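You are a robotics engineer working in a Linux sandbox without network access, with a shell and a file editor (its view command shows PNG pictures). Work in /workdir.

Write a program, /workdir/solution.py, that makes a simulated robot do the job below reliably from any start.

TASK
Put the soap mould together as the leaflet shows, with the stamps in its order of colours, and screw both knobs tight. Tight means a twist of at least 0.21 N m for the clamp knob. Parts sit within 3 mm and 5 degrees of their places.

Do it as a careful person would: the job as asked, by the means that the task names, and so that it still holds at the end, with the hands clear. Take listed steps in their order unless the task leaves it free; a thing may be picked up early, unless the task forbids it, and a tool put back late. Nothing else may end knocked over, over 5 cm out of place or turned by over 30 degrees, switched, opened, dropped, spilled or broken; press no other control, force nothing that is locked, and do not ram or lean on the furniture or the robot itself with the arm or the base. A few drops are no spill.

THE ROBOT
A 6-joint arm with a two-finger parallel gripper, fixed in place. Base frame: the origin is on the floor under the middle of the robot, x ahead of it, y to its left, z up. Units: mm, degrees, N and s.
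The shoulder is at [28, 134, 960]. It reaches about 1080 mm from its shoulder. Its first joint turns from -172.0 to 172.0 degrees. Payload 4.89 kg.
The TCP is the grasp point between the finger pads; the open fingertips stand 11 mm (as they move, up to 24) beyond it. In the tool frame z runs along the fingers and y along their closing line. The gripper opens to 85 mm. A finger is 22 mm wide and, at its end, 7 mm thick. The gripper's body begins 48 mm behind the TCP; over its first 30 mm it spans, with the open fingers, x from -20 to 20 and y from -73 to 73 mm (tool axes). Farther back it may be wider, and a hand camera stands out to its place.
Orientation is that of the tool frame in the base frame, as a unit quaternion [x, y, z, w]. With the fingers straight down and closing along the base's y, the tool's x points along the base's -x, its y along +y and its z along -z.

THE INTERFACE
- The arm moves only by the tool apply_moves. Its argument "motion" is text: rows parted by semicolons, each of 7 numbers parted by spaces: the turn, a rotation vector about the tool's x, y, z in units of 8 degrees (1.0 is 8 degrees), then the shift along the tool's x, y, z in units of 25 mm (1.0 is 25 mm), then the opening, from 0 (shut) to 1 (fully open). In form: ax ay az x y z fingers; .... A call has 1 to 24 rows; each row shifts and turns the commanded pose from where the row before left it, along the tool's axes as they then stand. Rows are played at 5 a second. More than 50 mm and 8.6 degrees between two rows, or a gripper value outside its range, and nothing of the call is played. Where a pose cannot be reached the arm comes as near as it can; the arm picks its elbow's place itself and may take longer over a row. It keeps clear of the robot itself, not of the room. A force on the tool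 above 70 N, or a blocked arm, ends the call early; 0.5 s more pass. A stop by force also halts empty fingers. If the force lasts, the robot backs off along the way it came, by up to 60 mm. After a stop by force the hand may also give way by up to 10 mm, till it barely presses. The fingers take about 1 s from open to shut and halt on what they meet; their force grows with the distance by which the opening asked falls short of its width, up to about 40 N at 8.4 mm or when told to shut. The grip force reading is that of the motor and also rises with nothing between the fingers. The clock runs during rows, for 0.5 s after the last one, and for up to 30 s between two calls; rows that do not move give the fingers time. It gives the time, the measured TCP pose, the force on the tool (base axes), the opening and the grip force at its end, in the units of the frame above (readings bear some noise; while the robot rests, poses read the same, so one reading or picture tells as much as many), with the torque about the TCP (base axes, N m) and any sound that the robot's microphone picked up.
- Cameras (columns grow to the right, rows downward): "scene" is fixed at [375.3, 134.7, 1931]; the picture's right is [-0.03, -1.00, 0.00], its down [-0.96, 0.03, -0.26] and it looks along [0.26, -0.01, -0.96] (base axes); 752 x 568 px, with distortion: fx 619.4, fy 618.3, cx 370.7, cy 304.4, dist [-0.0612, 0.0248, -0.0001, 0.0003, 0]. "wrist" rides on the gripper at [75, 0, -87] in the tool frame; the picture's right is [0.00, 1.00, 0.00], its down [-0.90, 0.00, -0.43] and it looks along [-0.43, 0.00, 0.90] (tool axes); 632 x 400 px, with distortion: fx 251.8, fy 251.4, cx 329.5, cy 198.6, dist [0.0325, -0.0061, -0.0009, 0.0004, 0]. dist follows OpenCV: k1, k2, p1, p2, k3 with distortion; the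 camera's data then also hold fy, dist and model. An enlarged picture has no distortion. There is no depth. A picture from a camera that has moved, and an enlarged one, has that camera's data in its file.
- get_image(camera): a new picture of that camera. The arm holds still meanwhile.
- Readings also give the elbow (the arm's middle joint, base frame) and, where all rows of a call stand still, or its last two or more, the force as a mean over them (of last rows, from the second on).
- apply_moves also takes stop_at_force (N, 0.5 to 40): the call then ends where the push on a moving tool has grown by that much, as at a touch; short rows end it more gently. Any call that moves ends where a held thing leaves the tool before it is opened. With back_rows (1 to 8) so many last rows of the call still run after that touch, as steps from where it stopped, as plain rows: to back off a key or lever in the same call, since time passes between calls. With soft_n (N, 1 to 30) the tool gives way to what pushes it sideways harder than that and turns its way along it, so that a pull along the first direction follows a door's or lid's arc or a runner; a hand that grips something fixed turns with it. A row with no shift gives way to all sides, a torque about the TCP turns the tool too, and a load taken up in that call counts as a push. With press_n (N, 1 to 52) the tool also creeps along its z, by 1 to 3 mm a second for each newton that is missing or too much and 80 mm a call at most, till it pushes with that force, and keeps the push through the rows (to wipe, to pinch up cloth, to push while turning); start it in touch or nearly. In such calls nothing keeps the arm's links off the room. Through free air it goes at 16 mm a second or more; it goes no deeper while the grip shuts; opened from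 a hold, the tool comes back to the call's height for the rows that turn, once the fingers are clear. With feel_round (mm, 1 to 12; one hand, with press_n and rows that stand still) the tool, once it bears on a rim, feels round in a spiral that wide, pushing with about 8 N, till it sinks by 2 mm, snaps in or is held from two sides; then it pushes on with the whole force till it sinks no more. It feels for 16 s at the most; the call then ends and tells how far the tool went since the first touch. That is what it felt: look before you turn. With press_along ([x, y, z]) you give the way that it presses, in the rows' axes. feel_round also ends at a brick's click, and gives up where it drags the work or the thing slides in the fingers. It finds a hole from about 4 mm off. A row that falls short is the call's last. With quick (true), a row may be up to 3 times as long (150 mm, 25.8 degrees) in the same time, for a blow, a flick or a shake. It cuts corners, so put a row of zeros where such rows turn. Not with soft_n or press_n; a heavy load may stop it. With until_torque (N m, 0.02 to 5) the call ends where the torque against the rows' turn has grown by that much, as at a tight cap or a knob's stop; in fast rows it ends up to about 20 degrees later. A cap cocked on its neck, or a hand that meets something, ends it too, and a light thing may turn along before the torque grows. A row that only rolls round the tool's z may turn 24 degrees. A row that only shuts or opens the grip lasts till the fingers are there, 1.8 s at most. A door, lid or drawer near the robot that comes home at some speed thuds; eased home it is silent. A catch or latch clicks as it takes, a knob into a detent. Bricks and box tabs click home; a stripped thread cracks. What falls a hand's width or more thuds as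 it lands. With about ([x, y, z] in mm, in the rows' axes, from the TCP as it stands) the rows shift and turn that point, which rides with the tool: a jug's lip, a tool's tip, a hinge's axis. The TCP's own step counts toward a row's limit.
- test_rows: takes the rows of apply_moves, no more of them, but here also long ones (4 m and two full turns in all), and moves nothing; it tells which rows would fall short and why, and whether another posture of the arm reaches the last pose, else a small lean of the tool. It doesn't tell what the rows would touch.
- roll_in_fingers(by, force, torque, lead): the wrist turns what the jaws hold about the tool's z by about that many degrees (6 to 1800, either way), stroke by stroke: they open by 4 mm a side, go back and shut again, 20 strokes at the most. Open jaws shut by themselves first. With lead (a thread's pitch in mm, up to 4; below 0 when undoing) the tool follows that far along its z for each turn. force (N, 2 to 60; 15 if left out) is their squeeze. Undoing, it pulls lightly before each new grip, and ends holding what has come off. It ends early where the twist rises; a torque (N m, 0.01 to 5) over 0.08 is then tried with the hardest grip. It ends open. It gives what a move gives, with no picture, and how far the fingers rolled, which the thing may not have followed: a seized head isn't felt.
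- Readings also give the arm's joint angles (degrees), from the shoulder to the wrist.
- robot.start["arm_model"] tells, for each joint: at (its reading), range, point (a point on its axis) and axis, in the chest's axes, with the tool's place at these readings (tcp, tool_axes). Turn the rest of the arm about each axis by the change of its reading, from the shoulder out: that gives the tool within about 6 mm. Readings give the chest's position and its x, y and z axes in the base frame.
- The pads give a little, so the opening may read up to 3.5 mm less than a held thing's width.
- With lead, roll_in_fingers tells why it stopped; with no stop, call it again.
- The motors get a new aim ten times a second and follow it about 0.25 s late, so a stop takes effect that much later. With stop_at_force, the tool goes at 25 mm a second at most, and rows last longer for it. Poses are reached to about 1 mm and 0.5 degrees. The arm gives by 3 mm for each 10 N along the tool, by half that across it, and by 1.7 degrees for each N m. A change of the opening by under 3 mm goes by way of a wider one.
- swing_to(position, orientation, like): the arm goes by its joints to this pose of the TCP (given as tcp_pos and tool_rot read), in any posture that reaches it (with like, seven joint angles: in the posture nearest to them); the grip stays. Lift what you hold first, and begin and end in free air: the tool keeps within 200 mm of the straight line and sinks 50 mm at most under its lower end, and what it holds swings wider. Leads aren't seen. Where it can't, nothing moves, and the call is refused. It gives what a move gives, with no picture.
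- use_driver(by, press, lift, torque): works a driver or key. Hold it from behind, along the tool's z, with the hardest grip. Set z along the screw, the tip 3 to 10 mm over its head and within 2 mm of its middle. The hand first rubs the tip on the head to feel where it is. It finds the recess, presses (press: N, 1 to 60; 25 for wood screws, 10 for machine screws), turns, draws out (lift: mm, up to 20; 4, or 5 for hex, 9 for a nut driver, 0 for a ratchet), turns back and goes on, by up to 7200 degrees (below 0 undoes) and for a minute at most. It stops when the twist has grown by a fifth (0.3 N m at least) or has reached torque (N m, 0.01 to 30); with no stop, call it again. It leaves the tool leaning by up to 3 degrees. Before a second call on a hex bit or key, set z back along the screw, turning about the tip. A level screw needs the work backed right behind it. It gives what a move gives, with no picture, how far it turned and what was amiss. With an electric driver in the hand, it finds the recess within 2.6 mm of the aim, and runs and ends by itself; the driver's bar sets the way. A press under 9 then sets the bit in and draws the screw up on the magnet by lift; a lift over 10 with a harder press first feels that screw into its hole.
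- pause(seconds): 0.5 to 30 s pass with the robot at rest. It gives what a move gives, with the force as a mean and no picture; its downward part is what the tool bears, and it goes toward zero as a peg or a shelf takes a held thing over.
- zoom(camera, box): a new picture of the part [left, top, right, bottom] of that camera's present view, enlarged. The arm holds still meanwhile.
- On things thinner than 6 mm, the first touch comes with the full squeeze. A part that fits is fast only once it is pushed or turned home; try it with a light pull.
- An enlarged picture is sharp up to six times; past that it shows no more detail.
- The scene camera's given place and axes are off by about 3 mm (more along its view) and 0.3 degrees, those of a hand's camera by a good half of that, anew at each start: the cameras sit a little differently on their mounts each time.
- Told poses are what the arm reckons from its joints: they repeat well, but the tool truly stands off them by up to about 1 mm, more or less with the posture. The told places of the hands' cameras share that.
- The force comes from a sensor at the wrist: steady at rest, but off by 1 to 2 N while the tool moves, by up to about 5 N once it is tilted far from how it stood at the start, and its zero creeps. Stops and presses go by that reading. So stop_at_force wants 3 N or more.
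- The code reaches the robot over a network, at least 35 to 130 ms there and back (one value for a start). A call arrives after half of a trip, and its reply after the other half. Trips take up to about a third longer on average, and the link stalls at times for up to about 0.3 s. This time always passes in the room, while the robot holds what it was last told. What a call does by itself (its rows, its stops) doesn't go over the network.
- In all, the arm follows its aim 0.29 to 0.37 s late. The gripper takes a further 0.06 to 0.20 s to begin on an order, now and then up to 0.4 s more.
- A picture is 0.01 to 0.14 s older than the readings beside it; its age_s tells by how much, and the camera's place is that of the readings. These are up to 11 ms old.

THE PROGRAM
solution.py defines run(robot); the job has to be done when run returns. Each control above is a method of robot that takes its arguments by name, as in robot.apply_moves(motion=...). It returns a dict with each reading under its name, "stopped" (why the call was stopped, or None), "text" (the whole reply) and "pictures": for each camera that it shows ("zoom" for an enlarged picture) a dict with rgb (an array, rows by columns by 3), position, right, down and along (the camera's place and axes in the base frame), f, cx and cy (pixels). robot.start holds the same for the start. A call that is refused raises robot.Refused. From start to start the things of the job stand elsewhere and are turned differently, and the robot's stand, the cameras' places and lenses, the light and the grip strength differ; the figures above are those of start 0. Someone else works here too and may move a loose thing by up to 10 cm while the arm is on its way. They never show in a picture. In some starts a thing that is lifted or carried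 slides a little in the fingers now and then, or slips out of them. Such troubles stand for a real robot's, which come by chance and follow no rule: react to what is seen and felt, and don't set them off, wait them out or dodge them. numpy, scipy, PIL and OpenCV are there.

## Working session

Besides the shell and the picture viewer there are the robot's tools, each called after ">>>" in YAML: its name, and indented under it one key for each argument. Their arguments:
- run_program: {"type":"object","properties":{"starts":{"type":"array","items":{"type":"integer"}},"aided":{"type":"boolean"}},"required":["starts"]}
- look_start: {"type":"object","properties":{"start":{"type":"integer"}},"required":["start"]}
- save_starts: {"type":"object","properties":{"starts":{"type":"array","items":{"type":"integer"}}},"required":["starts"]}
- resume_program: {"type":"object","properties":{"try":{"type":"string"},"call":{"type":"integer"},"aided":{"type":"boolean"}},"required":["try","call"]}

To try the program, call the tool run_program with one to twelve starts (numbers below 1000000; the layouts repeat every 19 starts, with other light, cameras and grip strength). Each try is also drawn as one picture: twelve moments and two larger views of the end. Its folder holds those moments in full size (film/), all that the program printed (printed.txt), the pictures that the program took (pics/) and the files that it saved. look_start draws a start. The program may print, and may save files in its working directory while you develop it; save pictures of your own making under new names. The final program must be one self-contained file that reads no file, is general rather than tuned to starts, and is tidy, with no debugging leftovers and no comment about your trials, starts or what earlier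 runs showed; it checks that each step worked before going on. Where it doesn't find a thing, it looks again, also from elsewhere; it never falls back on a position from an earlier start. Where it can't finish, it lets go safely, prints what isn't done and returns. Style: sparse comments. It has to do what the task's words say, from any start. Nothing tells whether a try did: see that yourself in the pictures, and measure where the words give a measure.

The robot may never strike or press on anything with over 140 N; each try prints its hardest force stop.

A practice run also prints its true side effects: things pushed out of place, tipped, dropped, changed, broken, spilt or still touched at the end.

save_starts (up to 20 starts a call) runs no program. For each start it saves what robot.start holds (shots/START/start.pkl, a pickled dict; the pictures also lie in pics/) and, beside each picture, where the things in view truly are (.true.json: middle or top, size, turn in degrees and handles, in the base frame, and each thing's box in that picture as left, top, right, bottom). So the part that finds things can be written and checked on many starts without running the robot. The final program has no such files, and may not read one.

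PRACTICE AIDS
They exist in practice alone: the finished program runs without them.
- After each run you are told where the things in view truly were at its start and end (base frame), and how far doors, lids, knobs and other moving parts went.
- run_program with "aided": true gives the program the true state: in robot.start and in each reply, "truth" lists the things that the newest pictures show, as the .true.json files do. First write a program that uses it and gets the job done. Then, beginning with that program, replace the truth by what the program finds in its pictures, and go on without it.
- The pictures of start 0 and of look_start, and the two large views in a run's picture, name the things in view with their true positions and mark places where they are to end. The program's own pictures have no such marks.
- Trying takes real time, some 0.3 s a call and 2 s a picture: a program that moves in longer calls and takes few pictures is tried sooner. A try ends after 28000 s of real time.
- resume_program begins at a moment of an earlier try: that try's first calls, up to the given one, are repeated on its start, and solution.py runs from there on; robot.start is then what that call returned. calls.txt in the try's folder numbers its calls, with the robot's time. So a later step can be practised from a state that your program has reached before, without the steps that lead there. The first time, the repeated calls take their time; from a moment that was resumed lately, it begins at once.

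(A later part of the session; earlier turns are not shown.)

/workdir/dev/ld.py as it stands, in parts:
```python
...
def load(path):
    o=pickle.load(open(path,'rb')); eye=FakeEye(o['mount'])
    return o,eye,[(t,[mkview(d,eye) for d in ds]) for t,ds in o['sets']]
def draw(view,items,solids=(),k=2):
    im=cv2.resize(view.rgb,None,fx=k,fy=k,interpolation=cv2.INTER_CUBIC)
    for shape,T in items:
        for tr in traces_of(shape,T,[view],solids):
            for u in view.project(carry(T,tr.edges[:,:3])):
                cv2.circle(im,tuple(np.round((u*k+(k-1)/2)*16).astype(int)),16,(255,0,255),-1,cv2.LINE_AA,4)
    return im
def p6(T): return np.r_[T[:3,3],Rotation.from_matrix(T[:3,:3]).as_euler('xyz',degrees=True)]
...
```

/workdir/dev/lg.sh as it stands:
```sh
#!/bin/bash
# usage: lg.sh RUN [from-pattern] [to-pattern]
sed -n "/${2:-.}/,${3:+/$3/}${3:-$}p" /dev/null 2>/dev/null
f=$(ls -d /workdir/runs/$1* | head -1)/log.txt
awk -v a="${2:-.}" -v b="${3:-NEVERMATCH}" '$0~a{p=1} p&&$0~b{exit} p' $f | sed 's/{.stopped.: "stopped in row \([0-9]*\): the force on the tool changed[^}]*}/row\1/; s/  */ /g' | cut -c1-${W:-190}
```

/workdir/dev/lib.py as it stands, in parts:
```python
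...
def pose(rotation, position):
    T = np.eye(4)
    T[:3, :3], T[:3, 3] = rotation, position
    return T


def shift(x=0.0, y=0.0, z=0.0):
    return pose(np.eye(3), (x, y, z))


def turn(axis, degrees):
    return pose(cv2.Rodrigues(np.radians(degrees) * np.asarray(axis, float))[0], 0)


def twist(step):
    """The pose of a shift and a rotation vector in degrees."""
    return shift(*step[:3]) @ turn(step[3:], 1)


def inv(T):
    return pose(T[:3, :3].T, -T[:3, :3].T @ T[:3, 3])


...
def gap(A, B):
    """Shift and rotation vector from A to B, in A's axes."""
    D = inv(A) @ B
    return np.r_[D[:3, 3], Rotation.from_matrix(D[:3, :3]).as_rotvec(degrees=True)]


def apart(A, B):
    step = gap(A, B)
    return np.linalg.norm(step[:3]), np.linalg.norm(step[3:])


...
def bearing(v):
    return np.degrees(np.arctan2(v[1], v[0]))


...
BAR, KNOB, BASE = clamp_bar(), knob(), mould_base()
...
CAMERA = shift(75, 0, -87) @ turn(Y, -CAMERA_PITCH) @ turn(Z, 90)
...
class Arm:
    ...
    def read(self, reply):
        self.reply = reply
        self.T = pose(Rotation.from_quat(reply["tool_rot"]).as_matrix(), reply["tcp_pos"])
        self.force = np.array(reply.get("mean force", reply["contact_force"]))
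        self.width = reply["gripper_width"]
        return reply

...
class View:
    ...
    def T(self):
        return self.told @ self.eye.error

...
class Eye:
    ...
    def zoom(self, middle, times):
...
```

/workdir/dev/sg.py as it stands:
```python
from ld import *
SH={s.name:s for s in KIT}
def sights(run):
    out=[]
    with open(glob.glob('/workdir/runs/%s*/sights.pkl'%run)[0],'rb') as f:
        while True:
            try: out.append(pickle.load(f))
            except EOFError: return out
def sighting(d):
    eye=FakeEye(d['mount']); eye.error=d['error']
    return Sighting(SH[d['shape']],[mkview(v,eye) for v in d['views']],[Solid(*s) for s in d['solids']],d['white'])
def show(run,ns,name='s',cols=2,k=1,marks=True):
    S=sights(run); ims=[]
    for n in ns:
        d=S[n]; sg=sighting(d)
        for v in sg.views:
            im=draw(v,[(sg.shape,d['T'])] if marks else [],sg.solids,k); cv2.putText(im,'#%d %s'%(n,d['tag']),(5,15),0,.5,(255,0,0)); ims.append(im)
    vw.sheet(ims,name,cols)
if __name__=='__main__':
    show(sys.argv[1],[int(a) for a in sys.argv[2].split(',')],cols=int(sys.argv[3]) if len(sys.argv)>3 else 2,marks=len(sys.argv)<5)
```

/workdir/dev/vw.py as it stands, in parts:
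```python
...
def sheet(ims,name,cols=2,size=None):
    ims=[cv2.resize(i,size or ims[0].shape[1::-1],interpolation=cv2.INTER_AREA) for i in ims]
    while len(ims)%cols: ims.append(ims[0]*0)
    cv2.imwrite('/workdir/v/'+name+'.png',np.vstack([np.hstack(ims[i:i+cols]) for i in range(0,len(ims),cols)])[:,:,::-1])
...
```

```bash
cd /workdir; dev/lg.sh 021_start47 "PLACE 7" "inspect#67" | cut -c1-130; grep -h "^ *57 .*cal" runs/021_start{38,39,45,46,47,49}/log.txt; cat dev/t4.py | head -30
```

```text
 232 346.7 PLACE 7 yellow stamp
 236 352.6 inspect#35 yellow stamp [-244.6 -371.5 -13. 0.1 -29.3 0. ] [-0. 0.1 -0.3] 0.91
 236 352.6 plan final c3.7 play 14 tool [-251.2 -371.6 8.9 -180. 1.3 -179.8] -> [ -34.5 -85.7 28.3 179.9 -28. -120. ]
 238 355.3 pick#36 [-0. -0.1 0. 0. -0. -0. ] 0.85
 248 371.0 hold#37 [0.3 1.2 0.6 0. 0.1 0. ] 0.84 w 33.6 
 250 378.5 hold#38 [-0.1 0.1 0.2 0. 0.1 0. ] 0.84 w 33.6 
 253 384.7 apply_moves row5 F [-0.9, 0.6, -1.5] w 33.6 24.7 z 801.4
 255 392.8 push True [ 0.4 -0.6 0.6] F [-3.2 -0.3 7.3] w 33.6
 258 396.5 advance#39 [ 1.3 1. 0. -0.1 0.1 -0. ] 0.85
 258 396.5 PLACE 8 mould side
 262 402.7 inspect#40 mould side [-171.9 -67.1 4.9 -0.3 -0.1 90.6] [-0.1 -0.5 0.3] 0.96
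 262 402.7 plan final c0.7 play 14 tool [-172.1 -67.1 33.9 -179.7 0.1 -89.4] -> [ 78.1 -0. 46.4 179.9 0. -90. ]
 265 408.4 pick#41 [-0.3 0.4 0.1 -0. 0.1 -0.1] 0.95
 273 418.9 hold#42 [ 2.1 1.2 -0.1 0.5 0. 0. ] 0.95 w 12.0 SLID
 276 423.6 hold#43 [ 0.1 0. -0.2 0. 0.1 -0. ] 0.92 w 12.0 
 279 432.1 push True [ 0.4 -1.2 0.7] F [-1.1 -1.3 6.4] w 12.0
 283 435.7 advance#44 [ 2.2 0.2 0.4 -0.8 -0.4 -0. ] 0.97
 283 435.7 PLACE 9 mould side
 289 442.1 inspect#45 mould side [-235.1 39.1 4.8 -179.9 0.1 -91.8] [-0.2 -0.1 -0.1] 0.94
 289 442.1 plan final c0.9 play 14 tool [-235.2 39. 33.8 -179.9 0.1 -91.8] -> [ -77.9 -0. 46.6 -179.9 -0. 90. ]
 292 447.5 pick#46 [ 0. 0.1 -0.1 0. -0.1 0. ] 0.94
 300 458.2 hold#47 [ 2.3 1.1 -0.2 0.5 0.3 0. ] 0.93 w 12.0 SLID
 304 473.8 hold#48 [-0. -0. -0.1 0. -0.1 -0. ] 0.93 w 12.0 
 307 482.2 push True [1.8 0.2 0.5] F [3.9 2.6 3.5] w 12.0
 311 485.8 advance#49 [ 0.2 -1.3 -0.4 0.3 -0.6 -0.1] 0.97
 311 485.8 PLACE 10 mould end
 315 494.5 inspect#50 mould end [-60. 215.1 2.3 0.7 0. -0. ] [ 0.2 0.2 -0.4] 0.97
 315 494.5 plan final c2.5 play 14 tool [ -87. 214.8 30.8 -179.3 0. -0. ] -> [ 27.1 123. 48.5 180. -0.1 180. ]
 319 503.1 pick#51 [-0.1 -0.6 0. 0. -0.1 -0. ] 0.95
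 327 513.8 hold#52 [ 2.7 1. -0.4 0.4 0.2 0.1] 0.90 w 9.9 SLID
 331 528.7 hold#53 [-1.1 0.1 6.6 -0. -1. 0. ] 0.89 w 9.9 SLID
 334 542.8 push True [ 0.6 -0.2 -1.2] F [0.7 2.3 2.7] w 9.9
 338 546.3 advance#54 [-0.2 -0.3 0.1 0.2 0. 0.2] 0.94
 338 546.3 PLACE 11 mould end
 342 553.0 inspect#55 mould end [-59.9 259.2 2.3 179.3 0. 180. ] [-0.2 0. 0.4] 0.96
 342 553.0 plan final c1.3 play 14 tool [-32.9 258.8 30.8 179.3 0. 180. ] -> [ 27.1 -123. 48.4 180. -0.1 180. ]
 345 557.6 pick#56 [ 0. -0.1 -0. -0. 0.1 -0. ] 0.95
 353 568.5 hold#57 [-0.1 1.3 -0.4 0.4 0.3 0. ] 0.92 w 9.9 
 356 573.3 hold#58 [-1.8 0.1 2.4 0. -1.2 0. ] 0.94 w 9.9 SLID
 359 583.2 push True [ 1.3 0.2 -0.6] F [2.5 0.6 3.7] w 9.9
 363 586.8 advance#59 [-1.2 0. 0. -0. -0.7 0.1] 0.94
 363 586.8 PLACE 12 long divider
 368 594.6 inspect#60 long divider [-60. 301.9 2.5 0.3 -0. -0. ] [ 0. -0.3 0.3] 0.93
 368 594.6 plan final c0.4 play 14 tool [-32. 301.8 30.9 179.7 0. 180. ] -> [ 0.1 28. 48.4 179.9 0. -90. ]
 371 599.3 pick#61 [ 0.2 0.2 -0. 0. 0. -0. ] 0.97
 382 615.4 hold#62 [-0.3 1.2 -0.3 0.2 -0.1 0. ] 0.93 w 3.9 
 385 621.0 hold#63 [ 0.1 -0.1 0.1 0.4 0.4 -0. ] 0.97 w 3.9 
 388 628.2 apply_moves row5 F [0.1, 0.8, 0.1] w 3.9 21.1 z 838.7
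 390 634.7 apply_moves row3 F [-0.3, 0.7, 0.7] w 3.9 21.3 z 838.4
 392 640.9 apply_moves row3 F [0.9, -1.5, 1.2] w 3.9 20.7 z 838.0
 392 642.4 push False [-0.2 -1.3 23.7] F [ 0.9 -1.5 1.2] w 3.9
 396 646.6 hold#64 [-0.5 -0.1 6.5 0.1 -3.9 0. ] 0.94 w 3.9 SLID
 399 658.3 apply_moves row6 F [-0.6, 0.4, 0.6] w 3.9 21.5 z 838.1
 401 665.4 apply_moves row3 F [-0.5, 0.7, 1.3] w 3.9 21.2 z 837.9
 403 671.5 apply_moves row3 F [0.0, -0.3, 1.3] w 3.9 21.6 z 837.8
 403 672.9 push False [-0.3 -0.4 19. ] F [ 0. -0.3 1.3] w 3.9
 407 677.3 hold#65 [-3.5 -0.1 3.7 0.1 5.1 0.2] 0.87 w 3.9 SLID
 410 688.1 apply_moves row8 F [-0.4, 4.5, 0.5] w 3.9 20.6 z 837.4
 412 695.2 apply_moves row3 F [-1.7, 3.5, 0.9] w 3.9 21.1 z 837.2
 414 701.6 apply_moves row4 F [-1.1, 4.5, 2.0] w 3.9 21.5 z 837.1
 414 703.1 push False [ 0.7 -0.1 12.2] F [-1.1 4.5 2. ] w 3.9
 415 705.2 TROUBLE the long divider does not go in
 420 712.7 hold#66 [11.1 -0. -6.2 0.1 17.4 0.2] 0.91 w 3.9 SLID
  57   43.4 cal [816.3 126.9 766.2] [0.04, -0.03, 0.0] 0.08 [0.01, 1.38, 0.38, 0.03, -0.23, -0.16]
  57   37.2 cal [665.7 325.5 766.7] [-0.0, 0.0, 0.0] -0.03 [-1.07, 0.86, -0.29, 0.05, -0.03, 0.05]
  57   37.7 cal [765.9 273.8 766.7] [-0.07, 0.04, 0.0] -0.03 [0.47, -0.94, -1.65, 0.0, -0.07, -0.07]
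  57   37.3 cal [815.3 123.4 766.5] [0.03, 0.03, -0.0] -0.05 [-0.86, -1.24, -0.61, 0.11, -0.06, 0.22]
  57   38.4 cal [663.6 326.2 766.5] [0.03, 0.07, -0.0] 0.01 [0.1, -0.73, 0.1, 0.01, -0.07, -0.17]
  57   47.2 cal [616.3 274.5 766.5] [0.02, 0.07, -0.0] -0.02 [0.29, 0.95, -0.06, 0.1, 0.1, 0.18]
from ld import *
import lib
W=pickle.load(open('dev/leaf.pkl','rb'))
lib.DEBUG='-v' in sys.argv
for s in [int(a) for a in sys.argv[1:] if a!='-v']:
    o,d=surv(s); F=o['F']; t=time.time()
    b=Bench(None); b.set_mould(o['M']); b.set_leaflet(W[s][0])
    take_stock(d["survey"],b,(-290,330),(-665,665),W[s][1],(MAT,TABLE))
    errs=[]
    for tr in o['truth']:
        p=min(b.parts,key=lambda p:np.linalg.norm(p.T[:3,3]-tr['centre'])); e=p.T[:3,3]-tr['centre']
        tilt=angle(p.T[:3,2],Z); errs.append((e,tilt,tr,p))
    m=np.median([e[0] for e in errs],axis=0)
    print(s,round(time.time()-t),'s missing',[(sh.name,b.missing(sh)) for sh in KIT if b.missing(sh)],'bias',m,[(tr['name'],(e-m).round(1).tolist(),round(tilt),tr['tilt']) for e,tilt,tr,p in errs if np.abs(e-m).max()>2 or min(abs(tilt-tr['tilt']),abs(180-tilt-tr['tilt']))>3 or (tilt>100 and p.shape not in (SIDE,END))],flush=True)
    pickle.dump([(p.shape.name,p.T) for p in b.parts],open('dev/stock%d.pkl'%s,'wb'))
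```

```bash
cd /workdir; sed -n '1,/^class Sighting/p' src/f_find.py
```

```text
# ---------------------------------------------------------------- finding things

class Mosaic:
    """The pictures from one place, laid out on a level plane; rows run along its x, columns along its y."""

    def __init__(self, views, frame, xs, ys, grain=1.0):
        self.plane = frame @ shift(xs[0], ys[0]) @ np.diag([grain, grain, 1, 1])
        size = int((ys[1] - ys[0]) / grain), int((xs[1] - xs[0]) / grain)
        total, weight = np.zeros(size[::-1] + (3,), np.float32), np.zeros(size[::-1], np.float32)
        for view in views:
            plane = inv(view.T) @ self.plane
            lens = np.array([[view.f, 0, view.centre[0]], [0, view.f, view.centre[1]], [0, 0, 1]])
            warp = functools.partial(cv2.warpPerspective, M=lens @ plane[:3, [1, 0, 3]], dsize=size,
                                     flags=cv2.INTER_LINEAR | cv2.WARP_INVERSE_MAP)
            ahead = np.add.outer(plane[2, 0] * np.arange(size[1]), plane[2, 1] * np.arange(size[0])) + plane[2, 3] > 0
            share = warp(cv2.distanceTransform(view.free(), cv2.DIST_L1, 3)) * ahead
            blur = max(0.1, 0.4 * grain * view.f / abs(carry(inv(frame), view.T[:3, 3])[2]))
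            total += warp(cv2.GaussianBlur(view.level(0), (0, 0), blur)) * share[..., None]
            weight += share
        self.valid = weight > 1
        self.rgb = total / np.maximum(weight, 1e-3)[..., None]

    def place(self, pixel):
        return carry(self.plane, (*pixel, 0))

    def edge_field(self):
        """Each pixel's edge as a vector at twice its normal's angle, at most 1 long."""
        logs = np.log(self.rgb + 25)
        down, across = (cv2.Scharr(logs, cv2.CV_32F, dx, 1 - dx, scale=1 / 32) for dx in (0, 1))
        field = np.dstack([(down ** 2 - across ** 2).sum(2), 2 * (down * across).sum(2)])
        inside = cv2.erode(self.valid.astype(np.uint8), np.ones((3, 3)))
        return field * (inside / (np.linalg.norm(field, axis=2) + 0.06 ** 2))[..., None]


def hsv(rgb):
    """Hue in degrees, saturation and value."""
    rgb = np.asarray(rgb, np.float32)
    return np.moveaxis(cv2.cvtColor(rgb.reshape(-1, 1, 3) + 1, cv2.COLOR_RGB2HSV).reshape(rgb.shape), -1, 0)


def patches(mask, least):
    """The pixels of each connected patch."""
    labels, _ = ndimage.label(cv2.morphologyEx(mask.astype(np.uint8), cv2.MORPH_OPEN, np.ones((3, 3))))
    found = [np.argwhere(labels[box] == n + 1) + (box[0].start, box[1].start)
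             for n, box in enumerate(ndimage.find_objects(labels))]
    return [pixels for pixels in found if len(pixels) >= least]


def find_base(views):
    """The base's pose, by its red mark."""
    mosaic = Mosaic(views, shift(z=BENCH_HEIGHT - TABLE), (250, 1100), (-450, 900))
    hue, saturation, _ = hsv(mosaic.rgb)
    for pixels in patches(mosaic.valid & (np.abs((hue + 182) % 360 - 180) < 16) & (saturation > 0.35), 500):
        middle = pixels.mean(0)
        spread, axes = np.linalg.eigh(np.cov(pixels.T))
        width, length = np.sqrt(12 * spread)
        if width < 16 and 100 < length < 135:
            place = mosaic.place(middle)
            T = shift(*place) @ turn(Z, bearing(axes[:, 0] * np.sign(axes[:, 0] @ place[:2]))) @ shift(x=93)
            T, backing = fit(BASE, T, views, slack=(6, 6, 6, 0.3, 0.3, 2), search=8, reaches=(5, 3, 2, 1))
            if backing > 0.5:
                return T
    return None


def find_leaflet(view, frame):
    """The leaflet's pose, by its pale margin against the table."""
    pale = cv2.GaussianBlur(np.log((view.level(0)[..., 2] + 10) / (view.level(0)[..., 0] + 10)), (0, 0), 1.5)
    rim, outward = [], []
    for x in np.linspace(-200, 200, 16):
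        rim, outward = rim + [(x, -148.5, 0)], outward + [-Y]
    for y, side in itertools.product(np.linspace(-140, 20, 10), (-1, 1)):
        rim, outward = rim + [(210 * side, y, 0)], outward + [side * X]
    places = np.array([(x, y, 0) for x in range(100, 300, 4) for y in range(-140, 140, 4)], float)
    best = -np.inf, None
    for yaw in np.arange(-24, 24, 1.5):
        lead = 0
        for step in (-10, 8):
            points = carry(leaflet_pose(0, 0, yaw), np.add(rim, step * np.array(outward))) + places[:, None]
            pixels = view.project(carry(frame, points)).astype(np.float32)
            lead = lead - np.sign(step) * cv2.remap(pale, pixels[..., 0], pixels[..., 1], cv2.INTER_LINEAR,
                                                    borderMode=cv2.BORDER_REPLICATE).mean(1)
        if lead.max() > best[0]:
            best = lead.max(), frame @ leaflet_pose(*places[lead.argmax(), :2], yaw)
    T, backing = fit(LEAFLET, best[1], [view], slack=(6, 6, 6, 1, 2, 2), reaches=(7, 4, 2.5, 1.5))
    return T if backing > 0.5 else None


def read_plan(view, leaflet):
    """The paper's colour, and the stamps' colours peg by peg, from the panel that shows the mould from above."""
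    xs, ys = np.arange(10, 195, 0.5), np.arange(-62, -140, -0.5)
    panel = view.colours(carry(leaflet, np.stack(np.broadcast_arrays(xs, ys[:, None], 0), -1)))
    white = np.percentile(panel, 80, axis=(0, 1))
    hue, saturation, value = hsv(panel / white * 200)
    found = patches(ndimage.binary_fill_holes((saturation > 0.3) & (value > 25)), 8000)
    if len(found) != 1:
        return None
    low, high = np.percentile(found[0], [0.5, 99.5], axis=0)
    red = found[0][(np.abs((hue + 182) % 360 - 180) < 12)[tuple(found[0].T)] & (saturation > 0.55)[tuple(found[0].T)]]
    if len(red) < 100:
        return None
    way = np.sign(np.median(red[:, 0]) - (low + high)[0] / 2)
    hues = []
    for peg in PEGS:
        row, column = np.rint((low + high) / 2 - way * (high - low) * peg / BASE.size[:2]).astype(int)
        hues.append(hsv(np.mean(panel[row - 5:row + 6, column - 5:column + 6] / white * 200, axis=(0, 1)))[0])
    order = [min(HUES, key=lambda colour: abs((h - HUES[colour] + 180) % 360 - 180)) for h in hues]
    return (white, order) if all(order.count(colour) == KIT[STAMPS[colour]] for colour in HUES) else None


def looks_like(material, rgb):
    hue, saturation, value = hsv(rgb)
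    (h0, h1), (s0, s1), (v0, v1) = MATERIALS[material]
    return ((hue - h0) % 360 <= h1 - h0) & (s0 <= saturation) & (saturation <= s1) & (v0 <= value) & (value <= v1)


class Layer:
    """The table as the pictures from several places show it at one height: what lies at that height agrees."""
    GRAIN = 1.5

    def __init__(self, stations, frame, xs, ys, white):
        self.frame = frame
        self.mosaics = [Mosaic(views, frame, xs, ys, self.GRAIN) for views in stations]
        self.count = np.maximum(sum(mosaic.valid.astype(np.float32) for mosaic in self.mosaics), 1)
        self.edges = sum(mosaic.edge_field() for mosaic in self.mosaics) / self.count[..., None]
        self.white = white

    def share(self, material):
        return sum(looks_like(material, m.rgb * (200 / self.white)) * m.valid / self.count for m in self.mosaics)

    def lines(self):
        """The middles and directions of the straight edges."""
        ends = [cv2.createLineSegmentDetector().detect(np.clip(m.rgb[..., 0], 0, 255).astype(np.uint8))[0]
                for m in self.mosaics]
        ends = np.vstack([np.zeros((0, 4))] + [e.reshape(-1, 4) for e in ends if e is not None])[:, ::-1]
        lines = []
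        for a, b in sorted(ends.reshape(-1, 2, 2), key=lambda ab: -np.linalg.norm(ab[0] - ab[1])):
            if np.linalg.norm(b - a) * self.GRAIN > 35 and not any(
                    np.linalg.norm((a + b) / 2 - middle) < 40 and np.abs(np.array([a - middle, b - middle]) @ across).max() < 1.2
                    for middle, _, across in lines):
                along = unit(b - a)
                lines.append(((a + b) / 2, along, np.array([-along[1], along[0]])))
        return lines

    def discs(self, shape):
        """Scores and places of round patches of the shape's colour."""
        radius = np.hypot(*np.mgrid[-20:21, -20:21]) * self.GRAIN / (shape.size[0] / 2)
        core, rim = (radius > 0.4) & (radius < 0.9), (radius > 1.3) & (radius < 1.7)
        score = cv2.filter2D(self.share(shape.material), -1, core / core.sum() - rim / rim.sum())
        peaks = np.argwhere((score > 0.25) & (score == ndimage.maximum_filter(score, 21)))
        return [(score[tuple(peak)], shift(*self.mosaics[0].place(peak))) for peak in peaks]

    def rectangles(self, material, length, width):
        """Scores and poses of level rectangles of this size and colour."""
        long, short = round(length / self.GRAIN), round(width / self.GRAIN)
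        maps = np.dstack([self.edges, self.share(material)]).astype(np.float32)
        size = np.array([long + 50, short + 6])
        found = []
        for middle, along, across in self.lines:
            origin = middle - size[0] * along - size[1] * across
            strip = cv2.warpAffine(maps, np.c_[across, along, origin][::-1], 2 * size[::-1],
                                   flags=cv2.INTER_LINEAR | cv2.WARP_INVERSE_MAP)
            crosswise = strip[..., :2] @ (along[0] ** 2 - along[1] ** 2, 2 * along[0] * along[1])
            flanks = np.maximum(cv2.blur(-crosswise, (1, long)), 0)
            heads = np.maximum(cv2.blur(crosswise, (short, 2)), 0) + 0.1
            colour = cv2.blur(strip[..., 2], (max(short - 2, 1), long))
            score = np.minimum(colour / 0.6, 1) * np.cbrt(
                np.roll(flanks, short // 2, 1) * np.roll(flanks, short // 2 - short, 1)
                * np.sqrt(np.roll(heads, long // 2, 0) * np.roll(heads, long // 2 - long, 0)))
            score = score[long // 2:-long // 2, short // 2:-short // 2]
            peak = np.unravel_index(score.argmax(), score.shape)
            if score[peak] > 0.25:
                place = self.mosaics[0].place(origin + (peak[0] + long // 2) * along + (peak[1] + short // 2) * across)
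                found.append((score[peak], pose((self.frame @ turn(Z, bearing(along)))[:3, :3], place)))
        return found


def upward(T):
    """Which of a part's axes is nearest to upright."""
    return int(np.abs(T[2, :3]).argmax())


def colour_match(shape, T, views, solids, white):
    """The share of the part's upper face that has its colour."""
    up = upward(T)
    grid = np.array(list(itertools.product((-0.8, -0.45, 0.45, 0.8), repeat=3))) * shape.size / 2
    if shape.disc:
        grid[:, :2] *= 0.8 if up == 2 else 0.5
    grid[:, up] = np.sign(T[2, up]) * shape.size[up] / 2
    points = carry(T, grid)
    near = [solid for solid in solids if solid.distance(T[:3, 3]) < shape.size.max() / 2 + 120]
    seen = [points[view.shows(points, near, -0.5)] for view in views]
    colours = [view.colours(some) for view, some in zip(views, seen) if len(some)]
    return looks_like(shape.material, np.vstack(colours) * (200 / white)).mean() if colours else 0.5


def rest_poses(shape, T, solids):
    """The ways that a part could lie at about T, level or leaning on what is under it."""
    obstacles, up = Obstacles(solids), upward(T)
    level = pose((swing(T[:3, up] * np.sign(T[2, up]), Z) @ T)[:3, :3], T[:3, 3])
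    foot = shape.solid.skin(max(2.5, shape.size.max() / 60)) @ level[:3, :3].T
    foot = foot[foot[:, 2] < foot[:, 2].min() + 0.01] * (1, 1, 0)
    found = []
    for nudge in (0 * X, 5 * X, -5 * X, 5 * Y, -5 * Y):
        heights = obstacles.ground(T[:3, 3] + nudge + foot + (shape.size[up] / 2 + 8) * Z)
        plane = optimize.linprog([0, 0, 1], -foot - Z, -heights, bounds=(None, None)).x
        if plane is not None:
            normal = unit(np.r_[-plane[:2], 1])
            rest = pose((swing(Z, normal) @ level)[:3, :3], (*T[:2, 3], plane[2] + shape.size[up] / 2 / normal[2]))
            if abs(rest[2, 3] - T[2, 3]) < 11 and all(np.any(np.array(apart(rest, old)) > (2, 2.5)) for old in found):
                found.append(rest)
    return found


class Sighting:
```

```bash
cd /workdir; cat > dev/tmp.py <<'EOF'
from sg import *
show('021_start47',[41,42,51,52],cols=2)
EOF
./py dev/tmp.py
```

```text
(no output)
```

View /workdir/v/s.png

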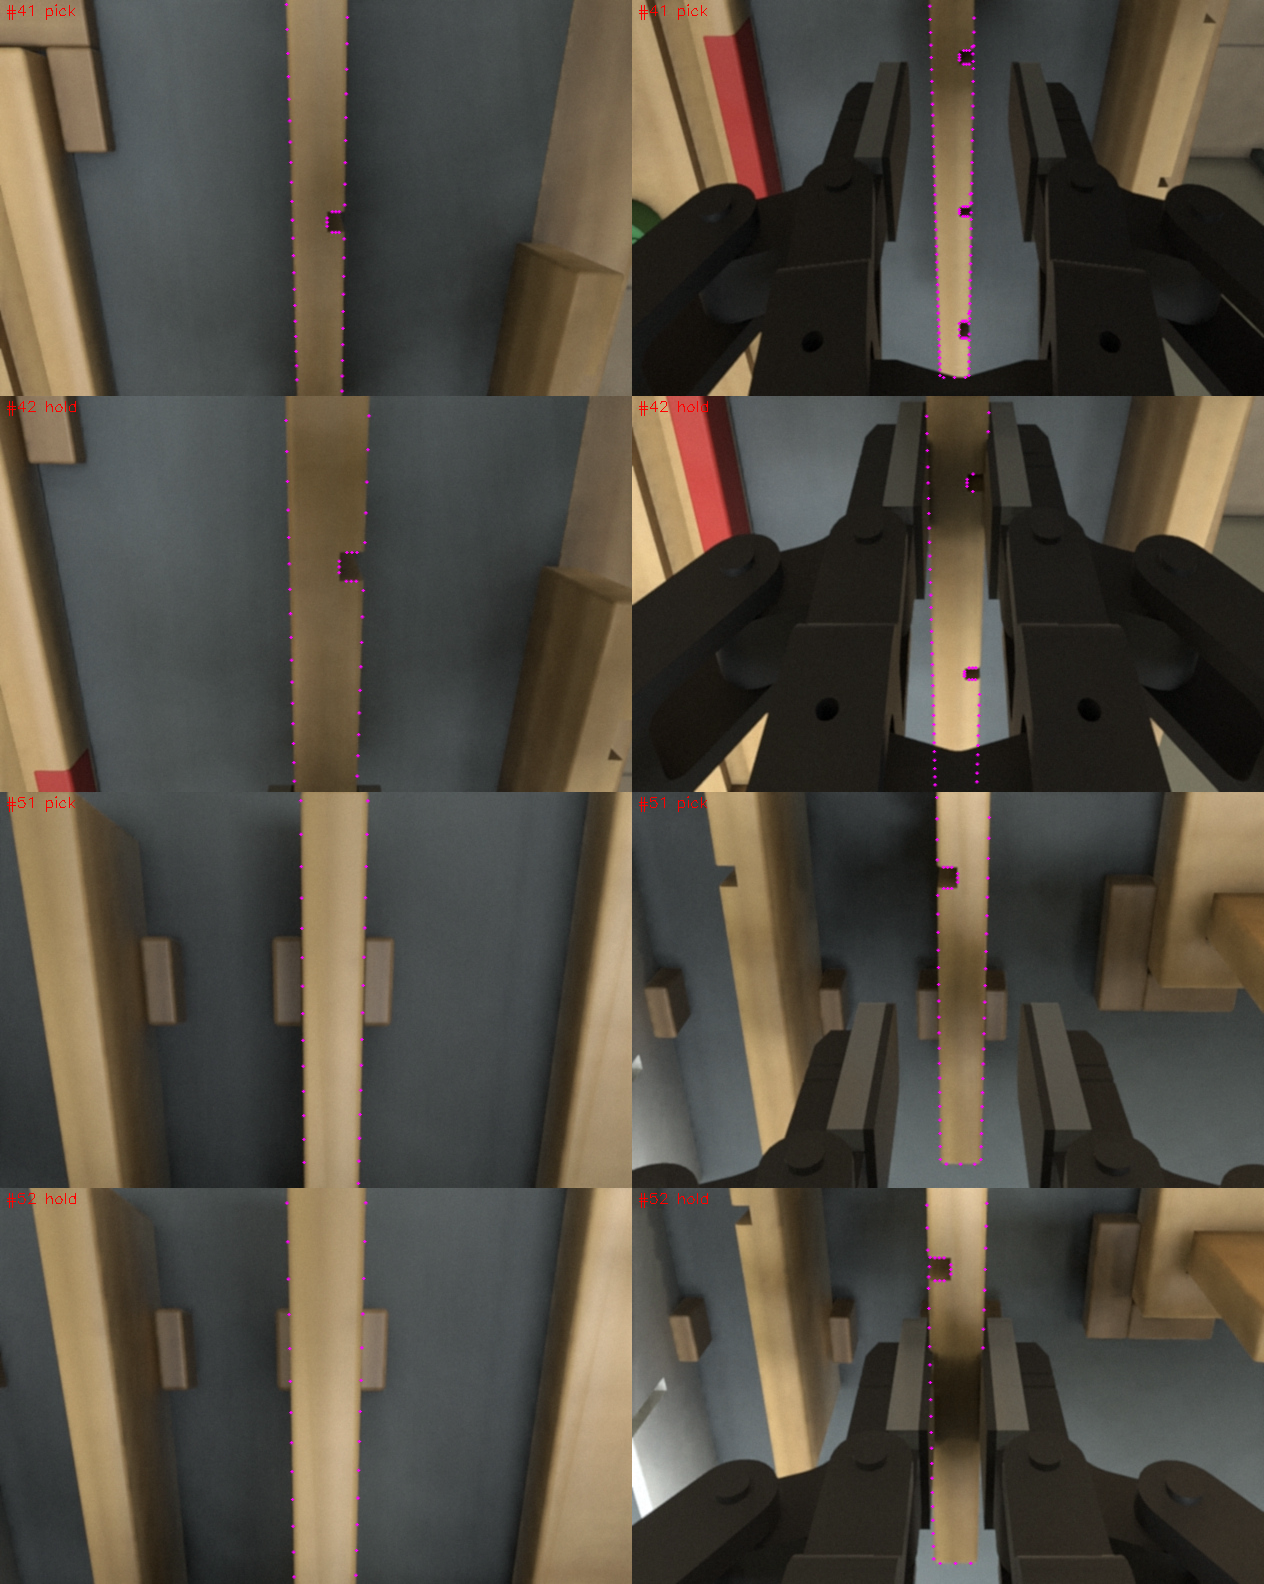

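```bash
cd /workdir; cat > dev/tmp.py <<'EOF'
from sg import *
for run,prs in (('021_start47',((41,42),(46,47),(51,52),(56,57),(61,62))),('021_start45',((41,42),(46,47),(51,52),(56,57)))):
  S=sights(run); M=pickle.load(open(glob.glob('runs/%s/state08.pkl'%run)[0],'rb'))['mould']; F=shift(*M[:3,3])@turn(Z,bearing(M[:3,0]))
  for a,b in prs:
    for n in (a,b):
        sg=sighting(S[n]); print(n,S[n]['tag'],'tool',p6(inv(F)@sg.views[0].tool),'part',p6(inv(F)@S[n]['T']),'T0',p6(inv(F)@S[n]['T0'])[:3], 'dv',np.abs(gap(sg.views[0].tool,sg.views[-1].tool)).max().round(2))
EOF
./py dev/tmp.py
```

```text
41 pick tool [-173.27  -65.1    66.04 -179.99    0.5   -89.6 ] part [-172.26  -67.36    4.99   -0.35   -0.07   90.52] T0 [-171.88  -67.05    4.91] dv 0.12
42 hold tool [-173.05  -65.09   58.54 -179.67    0.12  -89.6 ] part [-174.13  -66.82   30.12   -0.82   -0.08   90.37] T0 [-172.89  -64.7    30.05] dv 0.1
46 pick tool [-235.61   40.91   65.39 -179.93    0.39  -91.78] part [-235.22   39.04    4.92 -179.86    0.16  -91.85] T0 [-235.1    39.08    4.79] dv 0.01
47 hold tool [-236.02   40.61   59.2  -179.95    0.39  -91.78] part [-237.2    38.77   30.5    -0.52   -0.12   88.2 ] T0 [-235.98   41.     30.34] dv 0.0
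51 pick tool [ -89.26  215.93   62.27 -179.33    0.24    0.05] part [-60.1  214.55   2.38   0.69  -0.04  -0.04] T0 [-59.96 215.13   2.34] dv 0.01
52 hold tool [ -89.46  215.87   56.05 -178.99   -0.09    0.02] part [-59.88 215.38  27.93   1.38  -0.29  -0.03] T0 [-62.56 216.39  27.58] dv 0.1
56 pick tool [-33.42 257.55  63.15 179.36   0.01 179.94] part [-59.92 259.13   2.32 179.32  -0.09 179.99] T0 [-59.92 259.18   2.3 ] dv 0.0
57 hold tool [-33.19 258.43  55.58 179.37   0.03 179.93] part [-60.08 260.1   27.36   0.2    0.23  -0.1 ] T0 [-60.19 258.78  26.96] dv 0.11
61 pick tool [-31.56 301.71  62.84 179.53   0.22 180.  ] part [-59.8  302.09   2.51   0.33   0.04  -0.06] T0 [-59.96 301.93   2.52] dv 0.1
62 hold tool [-32.53 302.13  55.77 179.52   0.24 179.99] part [-60.32 303.57  28.04   0.28  -0.39  -0.06] T0 [-60.63 302.37  27.76] dv 0.01
41 pick tool [-147.42   -2.18   65.79  179.97    0.05  -89.88] part [-147.67    0.19    4.85    0.     -0.05  -90.  ] T0 [-147.82   -0.05    4.77] dv 0.0
42 hold tool [-147.12   -2.19   59.08  179.96    0.04  -89.89] part [-146.08   -0.08   30.57   -0.44   -0.24  -89.99] T0 [-147.14   -1.68   30.28] dv 0.1
46 pick tool [-200.32   -2.29   66.02 -179.82   -0.01  -89.94] part [-199.62   -0.19    4.92    0.17   -0.09  -90.03] T0 [-199.83   -0.14    4.92] dv 0.0
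47 hold tool [-200.19   -1.92   58.59 -179.79   -0.03  -89.94] part [-198.97   -0.04   29.99   -0.21   -0.18  -90.02] T0 [-200.09   -1.98   29.76] dv 0.0
51 pick tool [ -85.09  212.17   62.55 -179.6     0.28    0.12] part [-59.81 215.25   2.22   0.65   0.01   0.  ] T0 [-59.91 215.08   1.98] dv 0.09
52 hold tool [ -85.29  212.74   55.74 -179.61    0.28    0.13] part [-60.12 213.92  27.73   0.18  -0.31   0.01] T0 [-58.22 212.99  27.08] dv 0.1
56 pick tool [-32.78 258.25  62.51 179.56  -0.08 179.84] part [-59.85 259.15   1.94   0.59   0.09   0.03] T0 [-59.91 259.05   1.83] dv 0.01
57 hold tool [ -33.16  258.96   55.23  179.56   -0.06 -179.68] part [-60.03 258.11  26.92   0.78   0.11   0.25] T0 [-59.65 259.04  26.51] dv 0.11
```

```bash
cd /workdir; cat > dev/tmp.py <<'EOF'
from sg import *
for run in ('021_start47','021_start45','019_start29'):
  st=pickle.load(open('runs/%s/state12.pkl'%run,'rb')); m=np.array(st['eye'][4]); print(run,len(m),'median',np.median(m,0),'sd',m.std(0),'min',m.min(0),'max',m.max(0))
st=pickle.load(open('runs/021_start47/state12.pkl','rb')); m=np.array(st['eye'][4])
fs=sorted(glob.glob('runs/021_start47/pics/*zoom.json'),key=lambda f:int(f.split('/')[-1].split('_')[0])); print(len(fs)); print(open(fs[5]).read()[:700])
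last=None
for f,g in zip(fs,m):
    j=json.load(open(f)); R=np.array([j['right'],j['down'],j['along']]).T; T=pose(R,j['position'])@inv(CAMERA)
    if last is None or np.abs(g-last).max()>.5: print(f[-13:-10],T[:3,3].round(),round(bearing(T[:3,0])),g)
    last=g
EOF
./py dev/tmp.py | head -70
```

```text
021_start47 134 median [ 0.78 -0.82 -0.75  0.05  0.06  0.07] sd [0.63 0.63 0.39 0.09 0.07 0.05] min [-1.2  -1.6  -1.26 -0.19 -0.17 -0.05] max [1.68 1.61 0.55 0.25 0.19 0.24]
021_start45 133 median [-0.83  0.9   0.06  0.03 -0.07  0.02] sd [0.57 0.62 0.37 0.05 0.07 0.05] min [-1.55 -1.05 -1.11 -0.1  -0.33 -0.15] max [1.18 1.6  0.61 0.14 0.07 0.12]
019_start29 136 median [-1.1   0.74 -0.06  0.03  0.03 -0.01] sd [0.75 0.55 0.33 0.06 0.05 0.04] min [-1.8  -1.05 -0.95 -0.08 -0.08 -0.1 ] max [1.37 1.59 0.42 0.15 0.16 0.14]
296
{"position": [553.7, 327.6, 1057.9], "right": [0.0017, 1.0, 0.0086], "down": [0.9038, -0.0052, 0.4279], "along": [0.4279, 0.0071, -0.9038], "f": 593.8, "cx": 136.0, "cy": 268.4, "age_s": 0.043}
002 [ 578.  221. 1200.] 180 [ 0.34 -1.02 -0.57  0.05  0.13  0.12]
008 [629. 328. 971.] 180 [ 1.2  -0.88 -1.13  0.05 -0.01  0.1 ]
011 [655. 370. 930.] 115 [-0.84 -1.06 -0.96  0.24  0.04  0.08]
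017 [659. 328. 896.] 180 [ 0.71 -1.14 -0.47 -0.01  0.01  0.1 ]
022 [643. 289. 930.] -105 [ 1.54  0.36 -0.06 -0.02 -0.02  0.03]
026 [565. 328. 958.] 180 [ 0.57 -0.66 -0.9   0.03  0.05  0.03]
033 [ 551.  327. 1118.] -180 [ 0.74 -1.28 -0.72  0.16  0.01  0.07]
055 [ 763.  -53. 1118.] 180 [ 0.68 -1.12 -0.55  0.07  0.17  0.06]
065 [ 537. -100.  864.] 173 [ 0.59 -1.04 -0.81 -0.07 -0.01  0.1 ]
068 [579. -56. 858.] 168 [-0.07 -1.08 -1.11  0.1   0.13 -0.02]
087 [700. 416. 815.] 180 [ 0.84 -0.74 -0.85  0.08  0.12  0.03]
105 [738. 122. 807.] -135 [ 1.16 -0.05 -0.54  0.04  0.14  0.07]
120 [700. 356. 814.] -165 [ 1.1  -0.5  -0.91  0.04  0.03  0.09]
129 [413. 129. 853.] -154 [ 0.73 -0.36 -0.64  0.08 -0.01  0.09]
164 [810.  54. 801.] 166 [ 0.24 -1.02 -0.76  0.12  0.15  0.07]
176 [798.  53. 809.] 166 [ 0.2  -1.24 -0.24  0.11  0.12  0.07]
178 [698. 236. 814.] -165 [ 1.06 -0.7  -1.02 -0.01  0.1   0.16]
192 [ 459. -117.  852.] 158 [-0.   -1.32 -1.03  0.12  0.19  0.17]
194 [ 402. -124.  804.] 167 [ 0.88 -0.96 -0.93  0.08  0.02  0.08]
205 [ 407. -122.  813.] 167 [ 0.3  -1.08 -0.83  0.12  0.08  0.08]
208 [629. 416. 815.] -150 [ 1.03 -0.68 -0.6   0.02  0.14  0.16]
221 [ 526. -195.  847.] 152 [ 0.11 -1.22 -0.67  0.08  0.04  0.03]
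233 [ 479. -195.  811.] 135 [-0.53 -1.08 -0.83  0.11  0.05  0.05]
236 [626. 355. 814.] -165 [ 0.96 -0.59 -0.87 -0.02  0.07  0.13]
247 [ 602. -206.  857.] -167 [ 1.12 -0.39 -1.24  0.02  0.    0.08]
249 [ 668. -185.  840.] -171 [ 0.88 -0.99 -0.74  0.06  0.1   0.11]
251 [ 608. -215.  799.] 150 [-0.41 -1.07 -1.08  0.12  0.09  0.07]
261 [624. 295. 816.] -165 [ 1.2  -0.66 -1.02  0.02  0.05  0.13]
274 [463. -30. 856.] 170 [ 0.34 -1.12 -0.72  0.07  0.13  0.05]
290 [630. 242. 816.] -120 [ 1.15  0.2  -0.43  0.    0.12  0.11]
303 [502. 308. 941.] -152 [ 1.07 -0.28 -1.01  0.05  0.18  0.24]
305 [489. 260. 833.] -90 [ 1.35  0.26  0.1  -0.19 -0.02  0.04]
313 [490. 260. 825.] -90 [ 1.43  1.04 -0.07 -0.06  0.05  0.07]
317 [742. 329. 842.] -90 [ 1.01  0.25  0.55 -0.1   0.05  0.04]
324 [742. 329. 852.] -90 [ 1.21  0.23 -0.19 -0.16 -0.02  0.05]
334 [427. 366. 832.] -92 [ 1.68  0.68  0.09 -0.17 -0.    0.03]
342 [427. 366. 826.] -92 [ 1.18  0.52  0.24 -0.18  0.01  0.04]
347 [583. 326. 843.] 90 [-1.2  -0.58 -0.89  0.11 -0.06 -0.02]
357 [627. 514. 901.] -133 [ 1.1  -0.49 -0.56 -0.15  0.11  0.11]
363 [575. 541. 829.] 0 [-0.55  1.61  0.22  0.04 -0.16  0.04]
371 [575. 541. 823.] 0 [-0.58  1.04  0.27 -0.08 -0.17  0.06]
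376 [691. 449. 878.] -180 [ 0.5  -0.82 -1.01  0.05  0.07  0.1 ]
386 [629. 559. 903.] -131 [ 1.32 -0.44 -0.09 -0.06  0.01  0.07]
388 [609. 633. 900.] -136 [ 1.51  0.01 -0.91  0.02  0.11  0.09]
391 [629. 585. 830.] 180 [ 0.32 -0.91 -1.1   0.04  0.14  0.05]
```

```bash
cd /workdir; cat > dev/tmp.py <<'EOF'
from sg import *
for run in ('021_start47','021_start45','021_start46','021_start49','021_start39','019_start29'):
    st=pickle.load(open(sorted(glob.glob('runs/%s/state*.pkl'%run))[-1],'rb')); m=np.array(st['eye'][4])
    fs=sorted(glob.glob('runs/%s/pics/*zoom.json'%run),key=lambda f:int(f.split('/')[-1].split('_')[0]))
    Ts=[];D=[];last=None
    for f,g in zip(fs,m):
        j=json.load(open(f)); R=np.array([j['right'],j['down'],j['along']]).T; C=pose(Rotation.from_matrix(R).as_matrix(),j['position']); T=C@inv(CAMERA)
        arm=C@inv(CAMERA@twist(g))
        if last is None or apart(T,last)[0]>1: Ts.append(T); D.append(np.r_[(T-arm)[:3,3],gap(np.eye(4),T@inv(arm))[3:]])
        last=T
    Ts=np.array(Ts);D=np.array(D); n=len(D)
    A=np.array([np.hstack([np.eye(3),T[:3,:3]]) for T in Ts]).reshape(-1,6); c=np.linalg.lstsq(A,D[:,:3].ravel(),rcond=None)[0]; r=D[:,:3]-(A@c).reshape(-1,3)
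    P=np.c_[np.ones(n),(Ts[:,:3,3]-Ts[:,:3,3].mean(0))/300]; k=np.linalg.lstsq(P,r,rcond=None)[0]
    print(run,n,'mean',D.mean(0),'sd',D.std(0),'\n   base+tool',c,'res',r.std(0),'after linear',(r-P@k).std(0),'lag1',np.diff(r,axis=0).std(0)/1.414, 'mould',st['mould'][:3,3])
EOF
./py dev/tmp.py; ./py -c "
import pickle,glob
s=pickle.load(open(glob.glob('/workdir/shots/*/start.pkl')[0],'rb')); print(s.keys()); print({k:v for k,v in s['pictures']['wrist'].items() if k!='rgb'}, s['tcp_pos'],s['tool_rot'])"
```

```text
021_start47 85 mean [-1.33  0.79  0.29  0.12  0.06 -0.05] sd [0.17 0.19 0.19 0.06 0.04 0.05] 
   base+tool [-1.28  0.83  0.16  0.08 -0.05 -0.13] res [0.17 0.18 0.19] after linear [0.16 0.18 0.18] lag1 [0.17 0.17 0.21] mould [663.61 326.25 766.52]
021_start45 91 mean [ 0.96 -1.    0.3  -0.05  0.01 -0.04] sd [0.17 0.15 0.17 0.05 0.05 0.04] 
   base+tool [ 1.08 -0.94  0.16  0.14 -0.06 -0.14] res [0.15 0.14 0.17] after linear [0.15 0.14 0.17] lag1 [0.16 0.15 0.17] mould [765.89 273.78 766.75]
021_start46 166 mean [-0.05 -1.29  0.39  0.04 -0.08  0.07] sd [0.18 0.2  0.19 0.04 0.05 0.05] 
   base+tool [ 0.02 -1.39  0.24  0.1   0.11 -0.15] res [0.17 0.19 0.19] after linear [0.16 0.19 0.19] lag1 [0.18 0.19 0.2 ] mould [815.32 123.43 766.51]
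021_start49 132 mean [ 1.13 -0.69  0.32  0.08  0.02 -0.03] sd [0.18 0.2  0.21 0.05 0.05 0.05] 
   base+tool [ 1.2  -0.64  0.05  0.08 -0.05 -0.28] res [0.18 0.18 0.21] after linear [0.17 0.18 0.21] lag1 [0.17 0.18 0.2 ] mould [616.34 274.48 766.47]
021_start39 103 mean [ 0.06  0.83  0.35 -0.02 -0.02 -0.02] sd [0.18 0.19 0.17 0.05 0.05 0.04] 
   base+tool [ 0.15  0.86  0.04  0.11 -0.   -0.31] res [0.16 0.18 0.17] after linear [0.16 0.17 0.17] lag1 [0.16 0.18 0.17] mould [665.66 325.5  766.66]
019_start29 99 mean [ 0.56 -1.2   0.31  0.06  0.03  0.01] sd [0.16 0.16 0.16 0.05 0.05 0.04] 
   base+tool [ 0.61 -1.24  0.15  0.08  0.04 -0.16] res [0.15 0.15 0.16] after linear [0.15 0.14 0.16] lag1 [0.16 0.14 0.16] mould [615.48 123.85 765.95]
dict_keys(['stopped', 'text', 'clock', 'tcp_pos', 'tool_rot', 'contact_force', 'moment', 'gripper_width', 'gripper_force', 'joint angles', 'elbow', 'chest position', 'chest axes', 'pictures', 'arm_model'])
{'position': array([ 484.7,   30.3, 1153.4]), 'right': array([-1.5e-03,  1.0e+00,  6.0e-04]), 'down': array([0.904 , 0.0011, 0.4275]), 'along': array([ 0.4275,  0.0011, -0.904 ]), 'f': 251.8, 'cx': 329.5, 'cy': 198.6, 'fy': 251.4, 'dist': array([ 0.0325, -0.0061, -0.0009,  0.0004,  0.    ]), 'model': 'radial', 'age_s': 0.127} [558.8, 31.5, 1065.8] [-0.001, 1.0, 0.001, -0.002]
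```

```bash
cd /workdir
dev/lg.sh 021_start39 "PLACE 13" "inspect#75" | cut -c1-120; cat > dev/tmp.py <<'EOF'
from sg import *
ims=[]
for run,n in (('021_start39',72),('021_start39',73),('021_start45',67),('021_start45',68),('021_start49',63),('021_start49',64)):
    d=sights(run)[n]; sg=sighting(d); tool=sg.views[0].tool; print(run,n,p6(inv(tool)@d['T0']),p6(inv(tool)@d['T']))
    for v in sg.views: im=draw(v,[(sg.shape,d['T'])],sg.solids,1)[:,180:460].copy(); cv2.putText(im,'%s #%d'%(run[-2:],n),(5,15),0,.5,(255,0,0)); ims.append(im)
vw.sheet(ims[0::2]+ims[1::2],'s',6)
EOF
./py dev/tmp.py
```

```text
 379 607.5 PLACE 13 short divider
 383 616.1 inspect#65 short divider [-60.4 341.3 2.3 0.4 -0.2 -0.1] [-0.2 -0. 0. ] 0.94
 383 616.1 plan final c0.1 play 14 tool [-30.5 341. 30.8 179.6 0.2 179.9] -> [ 30. 0. 48.4 -180. -0. -180. ]
 386 621.0 pick#66 [ 0.3 0.2 0. -0. -0. 0.1] 0.93
 394 631.7 hold#67 [ 0.1 0.8 -0.3 0.4 0.4 0. ] 0.91 w 4.2 
 397 636.3 hold#68 [-0. 0.1 0.1 0.2 -0.2 -0.2] 0.92 w 4.2 
 400 646.1 push True [0.5 0.4 0.8] F [-0.7 -0.2 4.6] w 4.2
 404 649.8 advance#69 [-0. 0.2 0.6 -0.1 0.1 -0.2] 0.92
 404 649.8 PLACE 14 short divider
 408 656.8 inspect#70 short divider [-60.3 380. 2.4 0. -0.2 -0. ] [-0.1 -0.4 0. ] 0.96
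 408 656.8 plan final c0.5 play 14 tool [-90.4 380. 30.6 180. 0.2 180. ] -> [ -30. 60. 48.4 -180. -0. -180. ]
 411 662.0 pick#71 [ 0.1 0.4 -0. -0. 0. -0. ] 0.93
 419 672.7 hold#72 [-0.8 1. 2.5 0.2 5. -0.1] 0.90 w 4.2 SLID
 422 680.8 hold#73 [-1.2 0.2 8. -0.4 4.7 0. ] 0.84 w 4.2 SLID
 425 691.3 apply_moves row11 F [1.2, 0.2, 0.7] w 4.2 24.7 z 821.7
 427 700.7 push True [0.4 0.2 1.8] F [1.9 0.7 7.5] w 4.2
 430 704.3 advance#74 [-1.2 0.1 -0.5 -0. -0.5 -0. ] 0.71
 430 704.3 PLACE 15 short divider
021_start39 72 [-29.68  -0.    28.29 180.     0.   180.  ] [-30.46   0.99  30.75 179.84  -4.98 179.9 ]
021_start39 73 [-30.46   0.99  30.75 179.84  -4.98 179.9 ] [ -31.65    1.21   38.73 -179.73   -9.65  179.86]
021_start45 67 [-30.08  -0.    28.51 180.     0.   180.  ] [ -29.78   -1.02   28.64 -179.92   -4.13 -180.  ]
021_start45 68 [ -29.78   -1.02   28.64 -179.92   -4.13 -180.  ] [-31.1   -1.    37.03 179.89  -9.59 179.89]
021_start49 63 [  28.45   -0.41   29.05 -179.94    0.41 -179.92] [  28.43   -0.41   28.96 -179.9     0.42 -179.96]
021_start49 64 [  28.43   -0.41   28.96 -179.9     0.42 -179.96] [  29.26   -0.43   23.15 -179.94   -9.49 -179.97]
```

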